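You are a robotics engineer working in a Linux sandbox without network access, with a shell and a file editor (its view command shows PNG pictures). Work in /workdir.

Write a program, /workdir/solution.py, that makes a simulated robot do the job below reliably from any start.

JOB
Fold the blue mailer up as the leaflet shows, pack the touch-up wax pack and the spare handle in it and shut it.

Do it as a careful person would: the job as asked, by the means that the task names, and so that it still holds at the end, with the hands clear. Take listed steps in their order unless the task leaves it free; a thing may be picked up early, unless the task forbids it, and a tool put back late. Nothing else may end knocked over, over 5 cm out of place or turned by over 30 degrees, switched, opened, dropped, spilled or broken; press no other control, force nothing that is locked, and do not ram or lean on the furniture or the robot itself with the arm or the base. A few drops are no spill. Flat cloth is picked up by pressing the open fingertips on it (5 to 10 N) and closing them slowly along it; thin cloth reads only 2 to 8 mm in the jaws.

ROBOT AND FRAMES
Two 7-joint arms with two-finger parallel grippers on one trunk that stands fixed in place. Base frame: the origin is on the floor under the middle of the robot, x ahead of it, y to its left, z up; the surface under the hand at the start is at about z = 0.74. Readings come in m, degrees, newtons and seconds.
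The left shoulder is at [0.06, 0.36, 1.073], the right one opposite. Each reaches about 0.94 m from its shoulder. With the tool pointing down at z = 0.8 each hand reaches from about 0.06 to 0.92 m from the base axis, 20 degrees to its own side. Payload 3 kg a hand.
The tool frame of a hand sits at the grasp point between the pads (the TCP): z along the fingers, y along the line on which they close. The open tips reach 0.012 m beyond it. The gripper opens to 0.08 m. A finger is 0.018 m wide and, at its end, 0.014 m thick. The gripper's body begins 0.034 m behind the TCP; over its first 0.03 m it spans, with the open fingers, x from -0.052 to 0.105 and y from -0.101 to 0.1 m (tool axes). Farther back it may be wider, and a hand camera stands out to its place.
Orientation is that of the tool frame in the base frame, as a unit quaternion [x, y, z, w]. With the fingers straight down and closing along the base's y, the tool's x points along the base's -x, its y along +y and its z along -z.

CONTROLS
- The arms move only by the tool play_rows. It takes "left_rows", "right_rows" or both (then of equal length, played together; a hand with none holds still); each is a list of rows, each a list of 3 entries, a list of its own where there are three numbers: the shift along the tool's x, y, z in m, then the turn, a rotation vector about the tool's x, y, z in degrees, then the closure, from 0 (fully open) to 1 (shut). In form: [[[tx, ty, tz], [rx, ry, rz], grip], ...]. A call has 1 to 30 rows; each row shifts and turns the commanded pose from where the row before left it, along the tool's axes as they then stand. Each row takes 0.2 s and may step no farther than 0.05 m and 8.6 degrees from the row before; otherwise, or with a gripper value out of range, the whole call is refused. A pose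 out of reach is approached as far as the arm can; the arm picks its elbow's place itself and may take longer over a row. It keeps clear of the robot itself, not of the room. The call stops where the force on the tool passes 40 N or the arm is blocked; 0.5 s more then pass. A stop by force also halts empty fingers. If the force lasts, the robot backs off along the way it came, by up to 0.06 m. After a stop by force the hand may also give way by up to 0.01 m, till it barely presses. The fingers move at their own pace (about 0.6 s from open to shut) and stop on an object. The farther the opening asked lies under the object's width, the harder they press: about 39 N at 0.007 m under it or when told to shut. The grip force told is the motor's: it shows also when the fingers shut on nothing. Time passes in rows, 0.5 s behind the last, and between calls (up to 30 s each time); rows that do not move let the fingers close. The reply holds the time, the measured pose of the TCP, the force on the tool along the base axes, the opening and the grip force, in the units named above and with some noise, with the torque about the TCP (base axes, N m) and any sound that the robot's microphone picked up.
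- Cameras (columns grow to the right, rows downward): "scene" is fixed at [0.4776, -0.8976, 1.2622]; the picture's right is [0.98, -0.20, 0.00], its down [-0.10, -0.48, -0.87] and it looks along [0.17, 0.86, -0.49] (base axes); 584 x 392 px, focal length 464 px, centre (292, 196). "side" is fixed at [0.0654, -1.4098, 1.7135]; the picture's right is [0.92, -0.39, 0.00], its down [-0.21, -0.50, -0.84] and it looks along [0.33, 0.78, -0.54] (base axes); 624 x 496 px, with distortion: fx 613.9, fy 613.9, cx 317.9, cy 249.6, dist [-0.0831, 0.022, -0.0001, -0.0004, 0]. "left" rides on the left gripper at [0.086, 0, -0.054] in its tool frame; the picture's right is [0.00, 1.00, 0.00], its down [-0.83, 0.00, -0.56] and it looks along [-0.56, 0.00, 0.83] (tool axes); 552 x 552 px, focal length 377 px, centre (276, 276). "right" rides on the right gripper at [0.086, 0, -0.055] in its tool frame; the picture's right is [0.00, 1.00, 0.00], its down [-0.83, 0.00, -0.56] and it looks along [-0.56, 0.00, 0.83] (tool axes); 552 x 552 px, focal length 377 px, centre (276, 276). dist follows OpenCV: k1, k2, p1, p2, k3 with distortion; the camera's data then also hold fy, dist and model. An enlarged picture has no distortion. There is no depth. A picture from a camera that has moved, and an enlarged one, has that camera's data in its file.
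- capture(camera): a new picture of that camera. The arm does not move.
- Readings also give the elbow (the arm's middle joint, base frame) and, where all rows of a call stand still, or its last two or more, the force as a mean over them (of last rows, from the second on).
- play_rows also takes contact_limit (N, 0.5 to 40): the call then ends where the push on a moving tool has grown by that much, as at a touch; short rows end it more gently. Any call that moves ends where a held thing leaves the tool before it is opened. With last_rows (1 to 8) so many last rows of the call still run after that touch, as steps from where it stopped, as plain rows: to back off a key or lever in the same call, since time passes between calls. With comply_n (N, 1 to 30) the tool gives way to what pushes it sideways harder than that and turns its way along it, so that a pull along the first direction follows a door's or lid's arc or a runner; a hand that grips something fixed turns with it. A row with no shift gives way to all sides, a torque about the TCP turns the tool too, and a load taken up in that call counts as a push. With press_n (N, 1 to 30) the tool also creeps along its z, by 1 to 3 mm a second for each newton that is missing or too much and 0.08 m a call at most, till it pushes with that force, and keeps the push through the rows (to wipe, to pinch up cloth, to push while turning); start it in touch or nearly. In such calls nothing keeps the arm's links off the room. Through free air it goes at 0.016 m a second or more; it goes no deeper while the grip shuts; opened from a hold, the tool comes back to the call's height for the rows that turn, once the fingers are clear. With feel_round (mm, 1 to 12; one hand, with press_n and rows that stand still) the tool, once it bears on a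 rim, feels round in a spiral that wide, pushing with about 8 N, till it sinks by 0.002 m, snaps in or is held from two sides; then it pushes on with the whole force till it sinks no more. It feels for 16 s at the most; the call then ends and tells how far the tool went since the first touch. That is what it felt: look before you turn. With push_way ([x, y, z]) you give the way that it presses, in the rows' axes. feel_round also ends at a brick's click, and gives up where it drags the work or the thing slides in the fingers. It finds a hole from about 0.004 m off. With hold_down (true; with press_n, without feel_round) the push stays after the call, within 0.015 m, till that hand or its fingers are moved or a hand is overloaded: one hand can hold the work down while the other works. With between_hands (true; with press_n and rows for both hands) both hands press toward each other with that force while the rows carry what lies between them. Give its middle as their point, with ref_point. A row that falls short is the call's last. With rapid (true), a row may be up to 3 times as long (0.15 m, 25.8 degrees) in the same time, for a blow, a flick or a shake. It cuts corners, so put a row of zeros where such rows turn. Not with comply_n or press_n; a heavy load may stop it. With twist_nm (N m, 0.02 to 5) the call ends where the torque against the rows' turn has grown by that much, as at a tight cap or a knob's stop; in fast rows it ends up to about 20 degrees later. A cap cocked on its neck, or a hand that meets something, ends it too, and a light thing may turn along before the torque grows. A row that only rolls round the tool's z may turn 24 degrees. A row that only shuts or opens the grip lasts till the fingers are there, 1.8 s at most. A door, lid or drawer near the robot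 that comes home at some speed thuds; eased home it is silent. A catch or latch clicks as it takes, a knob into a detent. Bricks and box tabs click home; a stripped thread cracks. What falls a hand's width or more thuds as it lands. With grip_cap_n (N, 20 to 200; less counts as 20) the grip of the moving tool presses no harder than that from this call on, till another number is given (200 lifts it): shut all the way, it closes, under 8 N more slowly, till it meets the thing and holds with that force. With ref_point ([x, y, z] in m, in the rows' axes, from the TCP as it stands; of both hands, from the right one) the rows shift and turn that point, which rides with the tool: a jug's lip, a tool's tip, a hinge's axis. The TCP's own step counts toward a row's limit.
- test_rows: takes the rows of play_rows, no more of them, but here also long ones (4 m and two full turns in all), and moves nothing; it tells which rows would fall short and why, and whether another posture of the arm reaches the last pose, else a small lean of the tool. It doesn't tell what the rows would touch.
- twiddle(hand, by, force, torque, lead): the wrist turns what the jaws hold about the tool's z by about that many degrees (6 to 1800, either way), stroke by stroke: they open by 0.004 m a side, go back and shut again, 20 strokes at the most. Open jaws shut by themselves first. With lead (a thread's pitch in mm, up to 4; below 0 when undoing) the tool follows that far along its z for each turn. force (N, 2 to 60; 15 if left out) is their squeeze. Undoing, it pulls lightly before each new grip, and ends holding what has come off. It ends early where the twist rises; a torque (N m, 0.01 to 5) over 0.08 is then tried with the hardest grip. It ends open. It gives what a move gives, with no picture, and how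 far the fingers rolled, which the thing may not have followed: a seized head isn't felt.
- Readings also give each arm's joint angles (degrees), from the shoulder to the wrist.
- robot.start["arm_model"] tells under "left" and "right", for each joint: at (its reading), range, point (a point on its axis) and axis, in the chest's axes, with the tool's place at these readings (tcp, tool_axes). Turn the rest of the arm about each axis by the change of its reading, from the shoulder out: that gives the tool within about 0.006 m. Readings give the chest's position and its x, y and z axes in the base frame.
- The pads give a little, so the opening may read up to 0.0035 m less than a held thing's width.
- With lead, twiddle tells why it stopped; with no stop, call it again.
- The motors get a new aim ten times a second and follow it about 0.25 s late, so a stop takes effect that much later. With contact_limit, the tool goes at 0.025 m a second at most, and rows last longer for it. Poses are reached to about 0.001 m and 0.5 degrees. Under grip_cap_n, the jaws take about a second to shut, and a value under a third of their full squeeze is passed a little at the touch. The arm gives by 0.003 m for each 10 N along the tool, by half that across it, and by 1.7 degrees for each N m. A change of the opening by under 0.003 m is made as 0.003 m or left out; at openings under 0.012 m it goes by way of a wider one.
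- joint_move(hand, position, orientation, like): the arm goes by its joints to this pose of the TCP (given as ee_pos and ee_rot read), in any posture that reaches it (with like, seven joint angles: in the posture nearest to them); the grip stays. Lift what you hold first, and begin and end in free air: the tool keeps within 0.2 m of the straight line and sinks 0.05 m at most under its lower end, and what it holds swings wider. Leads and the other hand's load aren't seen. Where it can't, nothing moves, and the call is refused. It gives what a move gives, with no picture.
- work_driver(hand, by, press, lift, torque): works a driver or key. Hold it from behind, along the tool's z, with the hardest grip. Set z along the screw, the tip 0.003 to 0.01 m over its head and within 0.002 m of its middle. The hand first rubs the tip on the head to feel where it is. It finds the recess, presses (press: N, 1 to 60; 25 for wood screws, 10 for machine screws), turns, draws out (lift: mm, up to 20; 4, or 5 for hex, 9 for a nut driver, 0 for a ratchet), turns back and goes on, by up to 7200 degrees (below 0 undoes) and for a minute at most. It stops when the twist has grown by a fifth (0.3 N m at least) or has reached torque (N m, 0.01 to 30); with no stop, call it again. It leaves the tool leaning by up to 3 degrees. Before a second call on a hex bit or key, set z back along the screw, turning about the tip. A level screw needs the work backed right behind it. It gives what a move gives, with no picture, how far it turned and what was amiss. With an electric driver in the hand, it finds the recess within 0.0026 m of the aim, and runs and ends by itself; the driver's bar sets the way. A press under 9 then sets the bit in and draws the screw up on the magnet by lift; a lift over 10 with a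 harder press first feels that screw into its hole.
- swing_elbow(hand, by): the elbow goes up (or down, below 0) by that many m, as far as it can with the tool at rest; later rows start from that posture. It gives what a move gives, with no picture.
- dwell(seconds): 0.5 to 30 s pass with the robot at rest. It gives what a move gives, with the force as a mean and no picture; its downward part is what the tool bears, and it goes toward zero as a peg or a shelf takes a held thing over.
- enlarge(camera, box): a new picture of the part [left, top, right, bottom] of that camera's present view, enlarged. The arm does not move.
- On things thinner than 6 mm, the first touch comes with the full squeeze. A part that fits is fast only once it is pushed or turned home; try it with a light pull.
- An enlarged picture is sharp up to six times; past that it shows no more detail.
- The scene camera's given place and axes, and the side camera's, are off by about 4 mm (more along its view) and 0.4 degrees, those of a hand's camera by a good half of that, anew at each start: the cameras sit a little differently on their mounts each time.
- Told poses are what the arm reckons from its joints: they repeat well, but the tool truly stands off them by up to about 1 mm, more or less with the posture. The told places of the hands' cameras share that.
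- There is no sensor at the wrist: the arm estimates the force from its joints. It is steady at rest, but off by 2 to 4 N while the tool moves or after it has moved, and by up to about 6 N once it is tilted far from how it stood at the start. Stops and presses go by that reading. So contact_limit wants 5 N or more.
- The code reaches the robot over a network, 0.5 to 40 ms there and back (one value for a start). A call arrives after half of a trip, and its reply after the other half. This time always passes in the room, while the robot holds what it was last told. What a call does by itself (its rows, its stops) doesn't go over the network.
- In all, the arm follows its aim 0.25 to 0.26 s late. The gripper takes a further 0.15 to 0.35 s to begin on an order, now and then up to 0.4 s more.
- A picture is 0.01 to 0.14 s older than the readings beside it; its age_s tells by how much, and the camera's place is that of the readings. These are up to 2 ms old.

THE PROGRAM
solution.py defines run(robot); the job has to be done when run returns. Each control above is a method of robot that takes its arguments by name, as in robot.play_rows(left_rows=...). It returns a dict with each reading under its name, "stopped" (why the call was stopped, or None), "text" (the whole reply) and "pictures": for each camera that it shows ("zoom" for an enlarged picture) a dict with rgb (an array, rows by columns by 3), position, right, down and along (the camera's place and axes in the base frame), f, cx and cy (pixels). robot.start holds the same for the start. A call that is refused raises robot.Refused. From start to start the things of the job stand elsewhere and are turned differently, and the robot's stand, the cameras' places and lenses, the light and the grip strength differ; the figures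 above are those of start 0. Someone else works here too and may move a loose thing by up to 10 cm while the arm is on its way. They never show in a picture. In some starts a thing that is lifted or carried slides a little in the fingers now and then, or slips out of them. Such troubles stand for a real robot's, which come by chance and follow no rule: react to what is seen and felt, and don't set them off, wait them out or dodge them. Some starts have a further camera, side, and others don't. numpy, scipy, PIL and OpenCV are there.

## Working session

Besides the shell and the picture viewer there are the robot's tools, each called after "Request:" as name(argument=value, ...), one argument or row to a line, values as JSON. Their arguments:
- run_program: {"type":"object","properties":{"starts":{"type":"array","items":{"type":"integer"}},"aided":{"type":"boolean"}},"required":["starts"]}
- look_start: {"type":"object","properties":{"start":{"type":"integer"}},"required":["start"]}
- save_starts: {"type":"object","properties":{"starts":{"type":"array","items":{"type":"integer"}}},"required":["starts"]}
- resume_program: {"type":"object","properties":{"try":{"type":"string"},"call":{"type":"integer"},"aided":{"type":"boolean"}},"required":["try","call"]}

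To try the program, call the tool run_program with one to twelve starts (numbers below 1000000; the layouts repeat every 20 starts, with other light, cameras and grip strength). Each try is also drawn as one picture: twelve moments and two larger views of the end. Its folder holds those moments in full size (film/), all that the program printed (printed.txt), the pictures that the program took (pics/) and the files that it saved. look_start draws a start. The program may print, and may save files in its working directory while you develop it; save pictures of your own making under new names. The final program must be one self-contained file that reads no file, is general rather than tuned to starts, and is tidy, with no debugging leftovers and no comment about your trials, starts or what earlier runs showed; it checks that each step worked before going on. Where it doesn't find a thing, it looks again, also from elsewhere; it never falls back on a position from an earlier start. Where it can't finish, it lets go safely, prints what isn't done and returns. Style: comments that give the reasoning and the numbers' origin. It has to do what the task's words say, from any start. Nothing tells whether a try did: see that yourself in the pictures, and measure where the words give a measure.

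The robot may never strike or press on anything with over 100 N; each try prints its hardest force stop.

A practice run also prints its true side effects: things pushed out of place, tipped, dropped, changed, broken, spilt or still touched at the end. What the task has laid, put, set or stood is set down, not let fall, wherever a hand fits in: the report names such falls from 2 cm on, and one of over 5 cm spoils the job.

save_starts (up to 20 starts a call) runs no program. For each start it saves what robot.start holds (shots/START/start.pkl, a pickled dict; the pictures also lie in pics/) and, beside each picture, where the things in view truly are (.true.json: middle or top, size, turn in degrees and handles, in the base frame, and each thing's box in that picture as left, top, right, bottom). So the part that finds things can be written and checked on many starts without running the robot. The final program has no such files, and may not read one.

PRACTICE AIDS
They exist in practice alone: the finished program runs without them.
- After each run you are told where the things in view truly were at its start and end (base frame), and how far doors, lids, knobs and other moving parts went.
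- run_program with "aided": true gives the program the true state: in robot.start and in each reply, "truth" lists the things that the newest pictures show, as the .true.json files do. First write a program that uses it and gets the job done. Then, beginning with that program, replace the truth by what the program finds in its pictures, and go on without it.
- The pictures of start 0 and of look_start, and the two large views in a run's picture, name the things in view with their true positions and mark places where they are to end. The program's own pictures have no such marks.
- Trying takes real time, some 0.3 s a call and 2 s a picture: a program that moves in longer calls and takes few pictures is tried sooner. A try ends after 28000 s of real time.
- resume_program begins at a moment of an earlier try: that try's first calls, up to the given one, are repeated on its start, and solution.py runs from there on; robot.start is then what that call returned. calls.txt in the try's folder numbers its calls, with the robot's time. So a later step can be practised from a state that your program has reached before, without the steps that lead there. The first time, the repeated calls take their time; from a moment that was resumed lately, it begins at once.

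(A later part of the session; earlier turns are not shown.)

```bash
cd /workdir && wc -l src/* && cat src/1_base.py src/2_arms.py
```

```text
  119 src/1_base.py
  157 src/2_arms.py
  108 src/3_model.py
  194 src/4_vision.py
  210 src/5_table.py
  247 src/6_poses.py
  817 src/7_job.py
   10 src/8_run.py
 1862 total
"""Fold the blue mailer up, pack the wax pack and the spare handle in it and shut it.

Lengths are in mm, angles in degrees and forces in N; metres appear only in the calls to the robot.

Three facts about the card shape the whole plan:
- A flat panel can't be picked off the table, so a finger gets under it where it overhangs the table's near edge,
  or where the other hand has lifted the box.
- A crease springs back to about 0.6 of the angle it was taken to, so every fold is overbent and held a moment.
- The box weighs far less than it takes to bend a crease, so one hand always holds it while the other folds.
Before each step the hand cameras measure the box against a model of its panels; after it they check the result.
"""
from collections import namedtuple
from contextlib import suppress

import cv2
import numpy as np
from scipy.optimize import minimize
from scipy.spatial.distance import cdist
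from scipy.spatial.transform import Rotation

# ------------------------------------------------------------------------------------------------------------- geometry

TABLE = 740.0                                   # height of the work surface
SIDE = {'left': 1, 'right': -1}                 # sign of y on each arm's side of the robot
OTHER = {'left': 'right', 'right': 'left'}
TIP = (0, 0, 12)                                # middle of the fingertips in the tool frame; a tip is 18 x 14

Pose = namedtuple('Pose', 'p R g')              # TCP, tool axes, jaw opening (None keeps it)


class Trouble(Exception):
    """A step did not go as planned."""


def vec(*a):
    return np.array(a, float)


def sin(a):
    return np.sin(np.radians(a))


def cos(a):
    return np.cos(np.radians(a))


def bearing(d):
    return np.degrees(np.arctan2(d[1], d[0]))


def wrap(a):
    return (a + 180) % 360 - 180


def rx(a):
    return np.array([[1, 0, 0], [0, cos(a), -sin(a)], [0, sin(a), cos(a)]])


def ry(a):
    return np.array([[cos(a), 0, sin(a)], [0, 1, 0], [-sin(a), 0, cos(a)]])


def rz(a):
    return np.array([[cos(a), -sin(a), 0], [sin(a), cos(a), 0], [0, 0, 1]])


def steps(first, last, size):
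    """Evenly spaced values from first to last, at most size apart."""
    return np.linspace(first, last, int(np.ceil(abs(last - first) / size)) + 1)


def hand(az, lean=0, to=0):
    """Tool axes with the fingers down and the camera on the side az, the wrist then leaning toward the bearing to."""
    return rz(to) @ ry(lean) @ rz(az + 180 - to) @ np.diag([-1.0, 1, -1])


def attitude(h, R):
    """Tool axes as (az, lean toward x, lean toward y). The last joint's stops lie where the camera points across the
    robot, so az is unwrapped there: a straight line between two attitudes then never runs into them."""
    lean, to = np.degrees(np.arccos(np.clip(-R[2, 2], -1, 1))), bearing(-R[:, 2])
    az = SIDE[h] * bearing(rz(to) @ ry(-lean) @ rz(-to) @ R[:, 0])
    return vec(SIDE[h] * ((az + 75) % 360 - 75), lean * cos(to), lean * sin(to))


def shoulder(h):
    return vec(60, 360 * SIDE[h])


def reach(h, p):
    """Level distance from the shoulder. An upright hand at table height gets to about 790."""
    return np.hypot(*(p[:2] - shoulder(h)))


def nearer_hand(p):
    return 'left' if p[1] > 0 else 'right'


class Frame:
    """A place and a turn on the table."""

    def __init__(self, x, y, yaw):
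        self.c, self.yaw, self.R = vec(x, y, TABLE), wrap(yaw), rz(yaw)

    def out(self, points):
        return self.c + np.asarray(points, float) @ self.R.T

    def pose(self, at, R, g=None, point=TIP):
        """The pose that puts a point of the tool at `at` with the axes R, both given in this frame."""
        R = self.R @ R
        return Pose(self.out(at) - R @ vec(*point), R, g)

    def toward(self, goal, part):
        return Frame(*(self.c + (goal.c - self.c) * part)[:2], self.yaw + wrap(goal.yaw - self.yaw) * part)

    def gap(self, other, lever=100):
        """How far apart two frames are, a turn counted by what it does at the end of the lever."""
        return np.linalg.norm(other.c - self.c) + lever * abs(np.radians(wrap(other.yaw - self.yaw)))


# ------------------------------------------------------------------------------------------------------------- the arms

class Arms:
    """Plays lists of absolute poses as the robot's relative rows."""

    def __init__(self, robot):
        self.robot, self.reading = robot, robot.start
        self.aim = {h: self.measured(h) for h in SIDE}
        self.clicks = 0                 # counts the clicks that are heard
        self.carrying = None            # the hand that has one of the two items in its jaws

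    def note(self, reply):
        self.reading = {**self.reading, **reply}
        self.clicks += sum(line.count('click') for line in reply['text'].split('\n') if line.startswith('heard'))
        return reply

    def measured(self, h):
        r = self.reading
        return Pose(1000 * vec(*r[h + '_ee_pos']), Rotation.from_quat(r[h + '_ee_rot']).as_matrix(), self.width(h))

    def width(self, h):
        return float(np.clip(1000 * self.reading[h + '_width'], 0, 80))

    def lift(self, h):
        """The upward force on the tool."""
        return self.reading[h + '_wrist_force'][2]

    def error(self, h, pose):
        """How far the tool is from a pose, in mm and degrees."""
        now = self.measured(h)
        return np.linalg.norm(now.p - pose.p), np.degrees(Rotation.from_matrix(now.R.T @ pose.R).magnitude())

    def resync(self, h):
        self.aim[h] = self.measured(h)._replace(g=self.aim[h].g)

    def rows(self, h, path):
        rows = []
        for pose in path:
            last = self.aim[h]
            turn = np.degrees(Rotation.from_matrix(last.R.T @ pose.R).as_rotvec())
            rows.append([(last.R.T @ (pose.p - last.p) / 1000).tolist(), turn.tolist(), float(1 - pose.g / 80)])
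            self.aim[h] = pose
        return rows

    def play(self, paths, **options):
        """One pose a row; the hands' paths are equally long. Raises Trouble where a hand is stopped or falls short."""
        for i in range(0, len(next(iter(paths.values()))), 30):
            part, before = {h: path[i:i + 30] for h, path in paths.items()}, self.reading
            reply = self.note(self.robot.play_rows(**{h + '_rows': self.rows(h, part[h]) for h in part}, **options))
            if reply['stopped']:
                for h in part:
                    self.resync(h)
                if 'left the tool' not in reply['stopped'] or self.carrying in part:
                    raise Trouble(reply['stopped'])
                # Card that moves between the jaws is told as a loss too; that is no reason to give up the fold.
                for h in part:
                    k = i + int(np.argmin([sum(self.error(h, pose)) for pose in part[h]]))
                    self.move(h, *paths[h][k:], step=3, **options)
                return
            for h in part:
                distance, angle = self.error(h, self.aim[h])
                load = max(np.linalg.norm(reading[h + '_wrist_force']) for reading in (before, reply))
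                if distance > 12 + 0.4 * load or angle > 6:
                    self.resync(h)
                    raise Trouble(f'the {h} hand fell short of its aim')

    def line(self, h, poses, step, turn, count=None):
        path, last = [], self.aim[h]
        for pose in poses:
            g = last.g if pose.g is None else float(np.clip(pose.g, 0, 80))
            a, b = attitude(h, last.R), attitude(h, pose.R)
            swing = abs(b[0] - a[0]) + np.hypot(*(b - a)[1:])
            n = count or max(1, int(np.ceil(max(np.linalg.norm(pose.p - last.p) / step, swing / turn) - 1e-6)))
            for part in np.arange(1, n + 1) / n:
                az, *lean = a + (b - a) * part
                path.append(Pose(last.p + (pose.p - last.p) * part, hand(az, np.hypot(*lean), bearing(lean)), g))
            last = path[-1]
        return path

    def move(self, h, *poses, step=40, turn=8, **options):
        """Through the poses in straight lines, at most step mm and turn degrees in a row of 0.2 s."""
        self.play({h: self.line(h, poses, step, turn)}, **options)

    def move_together(self, poses, step=40, **options):
        count = max(len(self.line(h, [pose], step, 8)) for h, pose in poses.items())
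        self.play({h: self.line(h, [pose], step, 8, count) for h, pose in poses.items()}, **options)

    def feel(self, h, *poses):
        """A slow move that should meet nothing. 10 N is well over the force reading's drift of 2 to 4 N."""
        self.move(h, *poses, step=5, contact_limit=10)

    def settle(self, h):
        """In free air the tool stands on the robot's own aim, so any drift in the sum of the rows can be taken out."""
        aim = self.aim[h]
        distance, angle = self.error(h, aim)
        if distance > 1 or angle > 0.7:
            self.resync(h)
            self.move(h, aim)

    def approach(self, h, *poses):
        self.move(h, *poses)
        self.settle(h)

    def bear(self, h, force):
        """Go on down till the upward force reads that much. The arm gives 1 mm for 2 to 3 N."""
        for _ in range(14):
            if self.lift(h) > force:
                return
            self.move(h, self.aim[h]._replace(p=self.aim[h].p - vec(0, 0, 1.5)))
        raise Trouble('nothing was felt under the hand')

    def press(self, h, pose_at, force):
        """Touch down and press with that force; pose_at(z) is the pose z above first touch."""
        idle = self.lift(h)
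        self.feel(h, pose_at(2))
        self.move(h, pose_at(-2.5), step=3)
        self.bear(h, idle + force - 2)

    def grip(self, h, g, **options):
        self.move(h, self.aim[h]._replace(g=g), **options)

    def nip(self, h, width, **options):
        """Shut the jaws on a thing of that width, and tell whether it is there. They stop just short of it first:
        pads that hit thin card at full pace bite in and don't let go of it. A smaller step than 3 mm isn't made."""
        self.grip(h, width + 4.3)
        self.grip(h, width + 0.7)
        self.grip(h, 0, **options)
        return abs(self.width(h) - width) < 1.6 + width / 15

    def raised(self, h, height):
        """The hand's aim, taken up till the TCP is at least that high over the table."""
        p, R, g = self.aim[h]
        return Pose(vec(p[0], p[1], max(p[2], TABLE + height)), R, g)

    def wait(self, seconds):
        self.note(self.robot.dwell(seconds=seconds))

    def lift_elbow(self, h):
        """A long turn of the hand leaves the elbow hanging inward, where it bars the other arm's way."""
        if self.reading[h + '_joint angles'][2] < -25:
            self.note(self.robot.swing_elbow(hand=h, by=0.2))

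    def unwind(self, h):
        """The elbow drifts aside from move to move; put it back over the line to the hand. Free air only."""
        if abs(self.reading[h + '_joint angles'][2] - 10) < 8:
            return
        p, R, _ = self.aim[h]
        inward = -SIDE[h] * bearing(p[:2] - shoulder(h))
        like = [inward - 10, 8, 10, 120, 0, 50, SIDE[h] * attitude(h, R)[0] + inward - 181]
        try:
            self.note(self.robot.joint_move(hand=h, position=(p / 1000).tolist(), like=[float(q) for q in like],
                                            orientation=Rotation.from_matrix(R).as_quat().tolist()))
        except self.robot.Refused:
            return
        self.resync(h)
```

```bash
cd /workdir && cat src/3_model.py src/4_vision.py
```

```text
# ----------------------------------------------------------------------------------------------------------- the mailer
# The mailer's frame lies under the middle of its base, y toward the lid and x along the front wall. The outlines are
# those of the flat blank, measured in top views. The card is 3 thick and creases about its mid-plane.

Panel = namedtuple('Panel', 'parent crease axis outline')


def mirrored(half):
    return half + [(-x, y) for x, y in half[::-1]]


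def arc(x, y, radius, first, last):
    return [(x + radius * cos(a), y + radius * sin(a)) for a in steps(first, last, 23)]


def die_cut():
    """The panels by name, parents first; those that come in pairs are named (name, sign of x)."""
    panels = {
        'base': Panel(None, None, None, mirrored([(93.2, -54), (93.2, 54)])),
        'front': Panel('base', (0, -54), (-1, 0), mirrored(arc(0, -114.5, 10.5, 90, 0) + [(90, -114.5), (90, -54)])),
        'back': Panel('base', (0, 54), (1, 0), mirrored([(90, 54), (90, 115)])),
        'lid': Panel('back', (0, 115), (1, 0), mirrored([(82, 115), (82, 219.5)])),
        'tuck': Panel('lid', (0, 219.5), (1, 0), mirrored([(77.3, 219.5)] + arc(55.3, 251.8, 22, 0, 90))),
    }
    wing_curve = [(82 + e, 117.5 + 0.016 * e * e) for e in (0, 13, 26, 39, 51.6)]
    for s in (1, -1):
        for name, parent, outline in (
                ('front ear', 'front', [(90, -112), (115, -111), (139.4, -97), (139.4, -61), (135, -57), (90, -57)]),
                ('back ear', 'back', [(90, 57), (135, 57), (139.4, 61), (139.4, 97), (115, 111), (90, 112)]),
                ('wing', 'lid', wing_curve + [(133.6, 194), (82, 212)]),
                ('outer', 'base', [(93.2, -55.3), (154.4, -55.3), (154.4, 55.3), (93.2, 55.3)]),
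                ('top', ('outer', s), [(154.4, -50.5), (161.1, -50.5), (161.1, 50.5), (154.4, 50.5)]),
                ('inner', ('top', s), [(161.1, -50.5), (219.3, -48), (219.3, 48), (161.1, 50.5)])):
            panels[name, s] = Panel(parent, (s * outline[0][0], 0), (0, -s), [(s * x, y) for x, y in outline[::s]])
    return panels


PANELS = die_cut()
NAMES = list(PANELS)


def folded(angles):
    """For each panel the (R, t) that takes a point of the flat blank's mid-plane to its place in the mailer's frame.
    The base's own angle is how far it is tipped up about its back crease."""
    tip = rx(-angles.get('base', 0))
    places = {'base': (tip, vec(0, 54, 1.5) - tip @ vec(0, 54, 0))}
    for name in NAMES[1:]:
        parent, crease, axis, _ = PANELS[name]
        R, t = places[parent]
        turn = (rx if axis[0] else ry)(sum(axis) * angles.get(name, 0))
        places[name] = R @ turn, t + R @ (vec(*crease, 0) - turn @ vec(*crease, 0))
    return places


class Blank:
    """Tables over the flat blank: which panel lies where, and points along every panel's outline."""

    def __init__(self):
        self.labels = np.full((1200, 1200), -1, np.int16)           # two cells to the mm, the origin in the middle
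        rows = []
        for i, name in enumerate(NAMES):
            corners = np.array(PANELS[name].outline)
            cv2.fillPoly(self.labels, [np.round((corners * 2 + 600) * 16).astype(np.int32)], i, shift=4)
            for a, b in zip(corners, np.roll(corners, -1, 0)):      # the outlines run anticlockwise
                length = np.hypot(*(b - a))
                n = int(round(length / 5))
                rows += [(i, *(a + (b - a) * (k + 0.5) / n), 0, (b - a)[1] / length, (a - b)[0] / length, 0)
                         for k in range(n)]
        rows = np.array(rows)
        self.panel, self.point, self.outward = rows[:, 0].astype(int), rows[:, 1:4], rows[:, 4:]
        self.cut = self.label(self.point + self.outward) < 0        # a cut edge, not a crease
        self.area = (self.labels >= 0).sum() / 4

    def label(self, points):
        cells = np.clip(np.round(points[:, :2] * 2 + 600), 0, 1199).astype(int)
        return self.labels[cells[:, 1], cells[:, 0]]

    def covered(self, places, eye, points, in_front):
        """Which of the rays from eye through the points meet a panel (in_front: 3 mm or more before the point)."""
        hit = np.zeros(len(points), bool)
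        limit = 1 - 3 / np.linalg.norm(points - eye, axis=1) if in_front else np.inf
        for i, name in enumerate(NAMES):
            R, t = places[name]
            start, rays = (eye - t) @ R, (points - eye) @ R
            part = -start[2] / np.where(rays[:, 2] == 0, 1e-9, rays[:, 2])
            hit |= (part > 0) & (part < limit) & (self.label(start + part[:, None] * rays) == i)
        return hit


BLANK = Blank()


class Mailer:
    """Where the mailer is and how far each crease is folded."""

    def __init__(self, frame, angles):
        self.frame, self.angles = frame, dict(angles)

    def bent(self, angles):
        return Mailer(self.frame, {**self.angles, **angles})

    def points(self, which, flat):
        """Points given on the flat blank, with the numbers of their panels, in the base frame."""
        places = folded(self.angles)
        R, t = (np.array([places[name][k] for name in NAMES])[which] for k in (0, 1))
        return self.frame.out(np.einsum('nij,nj->ni', R, flat) + t)


# ------------------------------------------------------------------------------------------------------------- pictures

def block(x, y, z):
    return np.array([(a, b, c) for a in x for b in y for c in z], float)


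def arm_blocks(reading, h):
    """Convex lumps (base frame) that cover an arm from the fingertips to the elbow, a few mm larger than it."""
    p, R = 1000 * vec(*reading[h + '_ee_pos']), Rotation.from_quat(reading[h + '_ee_rot']).as_matrix()
    g = 500 * reading[h + '_width']
    finger = np.vstack([block((-12, 12), (g - 2, g + 17), (15,)), block((-12, 12), (g - 2, g + 29), (-18, -36))])
    lumps = [finger, finger * (1, -1, 1), block((-32, 32), (-106, 106), (-31, -108)),
             block((-56, -28), (-21, 21), (-40, -86)), block((-65, 65), (-92, 65), (-105, -290)),
             np.vstack([block((72, 112), (-17, 17), (-44, -86)), block((25,), (-9, 9), (-82, -102))])]
    ends = vec(0, 0, -240) @ R.T + p, 1000 * vec(*reading[h + '_elbow'])
    return [lump @ R.T + p for lump in lumps] + [np.vstack([block(*[(-75, 75)] * 3) + end for end in ends])]


class View:
    """A picture of a hand's camera. error is how far that sits off its told place: mm and mrad in its own axes.
    washed_out tells whether it is so overexposed that it clips the table's wood; if None, this picture decides."""

    def __init__(self, h, reading, error, washed_out):
        picture = reading['pictures'][h]
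        self.hand, self.f = h, picture['f']
        self.centre = vec(picture['cx'], picture['cy']) - 0.5       # in array indices
        self.told = 1000 * vec(*picture['position']), np.array([picture[k] for k in ('right', 'down', 'along')])
        self.set_error(error)
        self.rgb = cv2.GaussianBlur(picture['rgb'].astype(np.float32), (0, 0), 0.8)
        red, blue = self.rgb[..., 0], self.rgb[..., 2]
        self.contrast = blue - red
        # Under any of the casts the card reads 0.2 or more, and wood, floor and robot 0.05 or less.
        ratio = self.contrast / (blue + red + 12)
        self.blue = (ratio > 0.125).astype(np.float32)
        # A cut edge between two blue faces is only 2 or 3 pixels wide, and blur leaves no more of it than a dip.
        self.dipless = self.blue * (ratio > 0.72 * cv2.morphologyEx(ratio, cv2.MORPH_CLOSE, np.ones((7, 7), np.uint8)))
        self.open = np.zeros(red.shape, np.uint8)                   # 1 where the robot doesn't hide the scene
        self.open[4:-4, 4:-4] = 1
        for lump in arm_blocks(reading, h)[:2] + arm_blocks(reading, OTHER[h]):
            lump = (lump - self.eye) @ self.axes.T
            if lump[:, 2].max() > 20:
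                pixels = self.f * lump[:, :2] / np.maximum(lump[:, 2:], 20) + self.centre
                cv2.fillConvexPoly(self.open, cv2.convexHull(pixels.astype(np.int32)), 0)
        # Beside the card, the middle of a picture shows mostly wood, or floor that is a third as bright unless clipped.
        middle = np.vstack([self.rgb[138:-138, 138:-138][(self.open > self.blue)[138:-138, 138:-138]], self.rgb[0, 0]])
        self.washed_out = (middle[:, 0] > 252).mean() > 0.2 if washed_out is None else washed_out
        self.floor = np.percentile(middle[:, 0], 95) * (0.75 if self.washed_out else 0.5)
        self.wood = np.median(middle[middle[:, 0] >= self.floor], axis=0)

    def set_error(self, error):
        eye, axes = self.told
        self.eye, self.axes = eye + error[:3] @ axes, Rotation.from_rotvec(error[3:] / 1000).as_matrix() @ axes

    def project(self, points):
        d = (points - self.eye) @ self.axes.T
        return self.f * d[..., :2] / np.maximum(d[..., 2:], 1) + self.centre

    def ray(self, pixels):
        d = (pixels - self.centre) / self.f
        return d @ self.axes[:2] + self.axes[2]

    def shows(self, pixels):
        return sample(self.open, pixels, cv2.INTER_NEAREST) > 0


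def sample(image, pixels, how=cv2.INTER_LINEAR):
    """The image's values at a list or a table of pixels; 0 outside it."""
    if pixels.size == 0:
        return np.zeros(pixels.shape[:-1] + image.shape[2:], image.dtype)
    table = pixels.reshape(len(pixels), -1, 2).astype(np.float32)
    return cv2.remap(image, table, None, how).reshape(pixels.shape[:-1] + image.shape[2:])


# --------------------------------------------------------------------------------------------------- fitting the mailer

Edges = namedtuple('Edges', 'panel flat pixel normal outline')


def visible_edges(mailer, view):
    """The outline points at which this view should show blue ending: against the background (outline is true),
    or against the brown cut edge of the card itself. normal is the picture's direction away from the blue."""
    places = folded(mailer.angles)
    eye = (view.eye - mailer.frame.c) @ mailer.frame.R
    seen_from = np.array([(eye - places[name][1]) @ places[name][0] for name in NAMES])[BLANK.panel]
    face = np.sign(seen_from[:, 2:]) * vec(0, 0, 1.5)
    flat, along = BLANK.point + face, np.cross(vec(0, 0, 1), BLANK.outward)
    here, ahead, inside, behind = np.split(mailer.points(
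        np.tile(BLANK.panel, 4), np.vstack([flat, flat + along, flat - 2 * BLANK.outward, flat - 2 * face])), 4)
    pixel = view.project(here)
    normal = (view.project(ahead) - pixel) @ np.array([[0, 1], [-1, 0]])
    normal /= np.linalg.norm(normal, axis=1, keepdims=True) + 1e-9
    normal *= np.sign(((pixel - view.project(inside)) * normal).sum(1, keepdims=True))
    brown = BLANK.cut & (((view.project(behind) - pixel) * normal).sum(1) > 2)
    hidden = BLANK.covered(places, eye, (inside - mailer.frame.c) @ mailer.frame.R, True)
    outline = ~BLANK.covered(places, eye, eye + view.ray(pixel + 4 * normal) @ mailer.frame.R, False)
    use = ~hidden & (outline | brown) & view.shows(pixel)
    return Edges(BLANK.panel[use], flat[use], pixel[use], normal[use], outline[use])


def edge_offsets(view, edges, span):
    """How many pixels along its normal each point lies from the nearest end of blue; nan if none is within span."""
    ticks = np.arange(-span - 3, span + 4)
    pixels = edges.pixel[:, None] + ticks[:, None] * edges.normal[:, None]
    blue = np.where(edges.outline[:, None], sample(view.blue, pixels), sample(view.dipless, pixels)) > 0.5
    contrast = sample(view.contrast, pixels)
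    ends = blue[:, 2:-3] & ~blue[:, 3:-2] & view.shows(pixels)[:, 5:]
    k = np.where(ends, abs(ticks[2:-3] + 0.5), np.inf).argmin(1)
    # To a fraction of a pixel: blur mixes the colours linearly, so the blue shares across the edge sum to its place.
    across = np.take_along_axis(contrast, k[:, None] + np.arange(6), 1)
    low = across[:, 3:].min(1, keepdims=True)
    share = np.clip((across[:, 1:5] - low) / np.maximum(across[:, :1] - low, 1), 0, 1)
    return np.where(ends.any(1), ticks[k] + 0.5 + np.minimum.accumulate(share, 1).sum(1), np.nan)


def matches(mailer, views, tolerance=2.0):
    """For all visible edge points: whether they are outline, how well (0 to 1) the pictures bear them out, and their
    weight. Points that crowd together in a picture, as on a panel seen edge-on, share one vote."""
    parts = []
    for view in views:
        edges = visible_edges(mailer, view)
        offsets = np.nan_to_num(edge_offsets(view, edges, int(2.5 * tolerance)), nan=99)
        crowd = np.exp(-0.5 * (cdist(edges.pixel, edges.pixel) / 2.5) ** 2).sum(1)
        parts.append((edges.outline, np.exp(-0.5 * (offsets / tolerance) ** 2), 1 / crowd))
    return [np.concatenate(column) for column in zip(*parts)]


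def agreement(mailer, views):
    """The share of the model's outline that the pictures show."""
    outline, match, weight = matches(mailer, views)
    return (match * weight)[outline].sum() / max(weight[outline].sum(), 25)


def refine(mailer, views, spread, errors=None, spans=(20, 12, 8, 5, 4, 3, 3)):
    """Robust Gauss-Newton on the edge points for the frame and for the creases in spread (name: how far it may be off).
    With errors (hand: camera error) the cameras are calibrated along; the mounts are good to some 2.3 mm and 4 mrad."""
    creases, hands = list(spread), list(errors or ())
    first = np.concatenate([mailer.frame.c[:2], [mailer.frame.yaw], [mailer.angles.get(n, 0) for n in creases]]
                           + [np.zeros(6) for _ in hands])
    sigma = np.concatenate([[40, 40, 15], [spread[n] for n in creases]] + [[2.3, 2.3, 4.5, 4, 4, 4] for _ in hands])
    x, cameras = first.copy(), 3 + len(creases)

    def apply(x):
        for view in views if hands else ():
            view.set_error(x[cameras + 6 * hands.index(view.hand):][:6])
        return Mailer(Frame(*x[:3]), {**mailer.angles, **dict(zip(creases, x[3:]))})

    for span in spans:
        edges = [visible_edges(apply(x), view) for view in views]
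        offsets = np.concatenate([edge_offsets(view, e, span) for view, e in zip(views, edges)])

        def moved(x):
            model = apply(x)
            return np.concatenate([((view.project(model.points(e.panel, e.flat)) - e.pixel) * e.normal).sum(1)
                                   for view, e in zip(views, edges)])

        J = np.array([moved(x + 0.1 * unit) / 0.1 for unit in np.eye(len(x))]).T
        # Neighbouring points err together, so each counts as if it were good to 2 pixels only.
        weight = np.nan_to_num(0.25 / (1 + (3 * offsets / span) ** 2) ** 2)
        x += np.linalg.solve(J.T @ (weight[:, None] * J) + np.diag(sigma ** -2.0),
                             J.T @ (weight * np.nan_to_num(offsets)) + (first - x) / sigma ** 2)
    for i, h in enumerate(hands):
        errors[h] = x[cameras + 6 * i:][:6]
    return apply(x)


def best_angle(mailer, views, name, angles, expected):
    """Try one crease at each of the angles: an edge point that is borne out counts for it, one that is not against it.
    Where the pictures say little, as of a hidden panel, the expected angle wins."""
    def score(angle):
        _, match, weight = matches(mailer.bent({name: angle}), views, 2.5)
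        return (match - 0.35) @ weight - abs(angle - expected) / 45

    return mailer.bent({name: max(angles, key=score)})


def best_place(mailer, views, shifts, turns):
    """Coarse search over shifts in x and y and over turns: blue must lie just inside the outline and not outside."""
    grid = np.array([(x, y, 0) for x in shifts for y in shifts])
    scores = np.zeros((len(turns), len(grid)))
    margin = max(4, 0.7 * (shifts[1] - shifts[0]))
    for view in views:
        image = cv2.GaussianBlur((2 * view.blue - 1) * view.open, (0, 0), 2)
        for i, turn in enumerate(turns):
            model = Mailer(Frame(*mailer.frame.c[:2], mailer.frame.yaw + turn), mailer.angles)
            edges = Edges(*(column[::2] for column in visible_edges(model, view)))
            edges = Edges(*(column[edges.outline] for column in edges))
            points = model.points(edges.panel, edges.flat)
            out = edges.normal @ view.axes[:2] * margin
            for sign in (1, -1):
                scores[i] += sign * sample(image, view.project(grid[:, None] + points - sign * out)).sum(1)
    i, k = np.unravel_index(scores.argmax(), scores.shape)
    return Mailer(Frame(*(mailer.frame.c + grid[k])[:2], mailer.frame.yaw + turns[i]), mailer.angles)
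```

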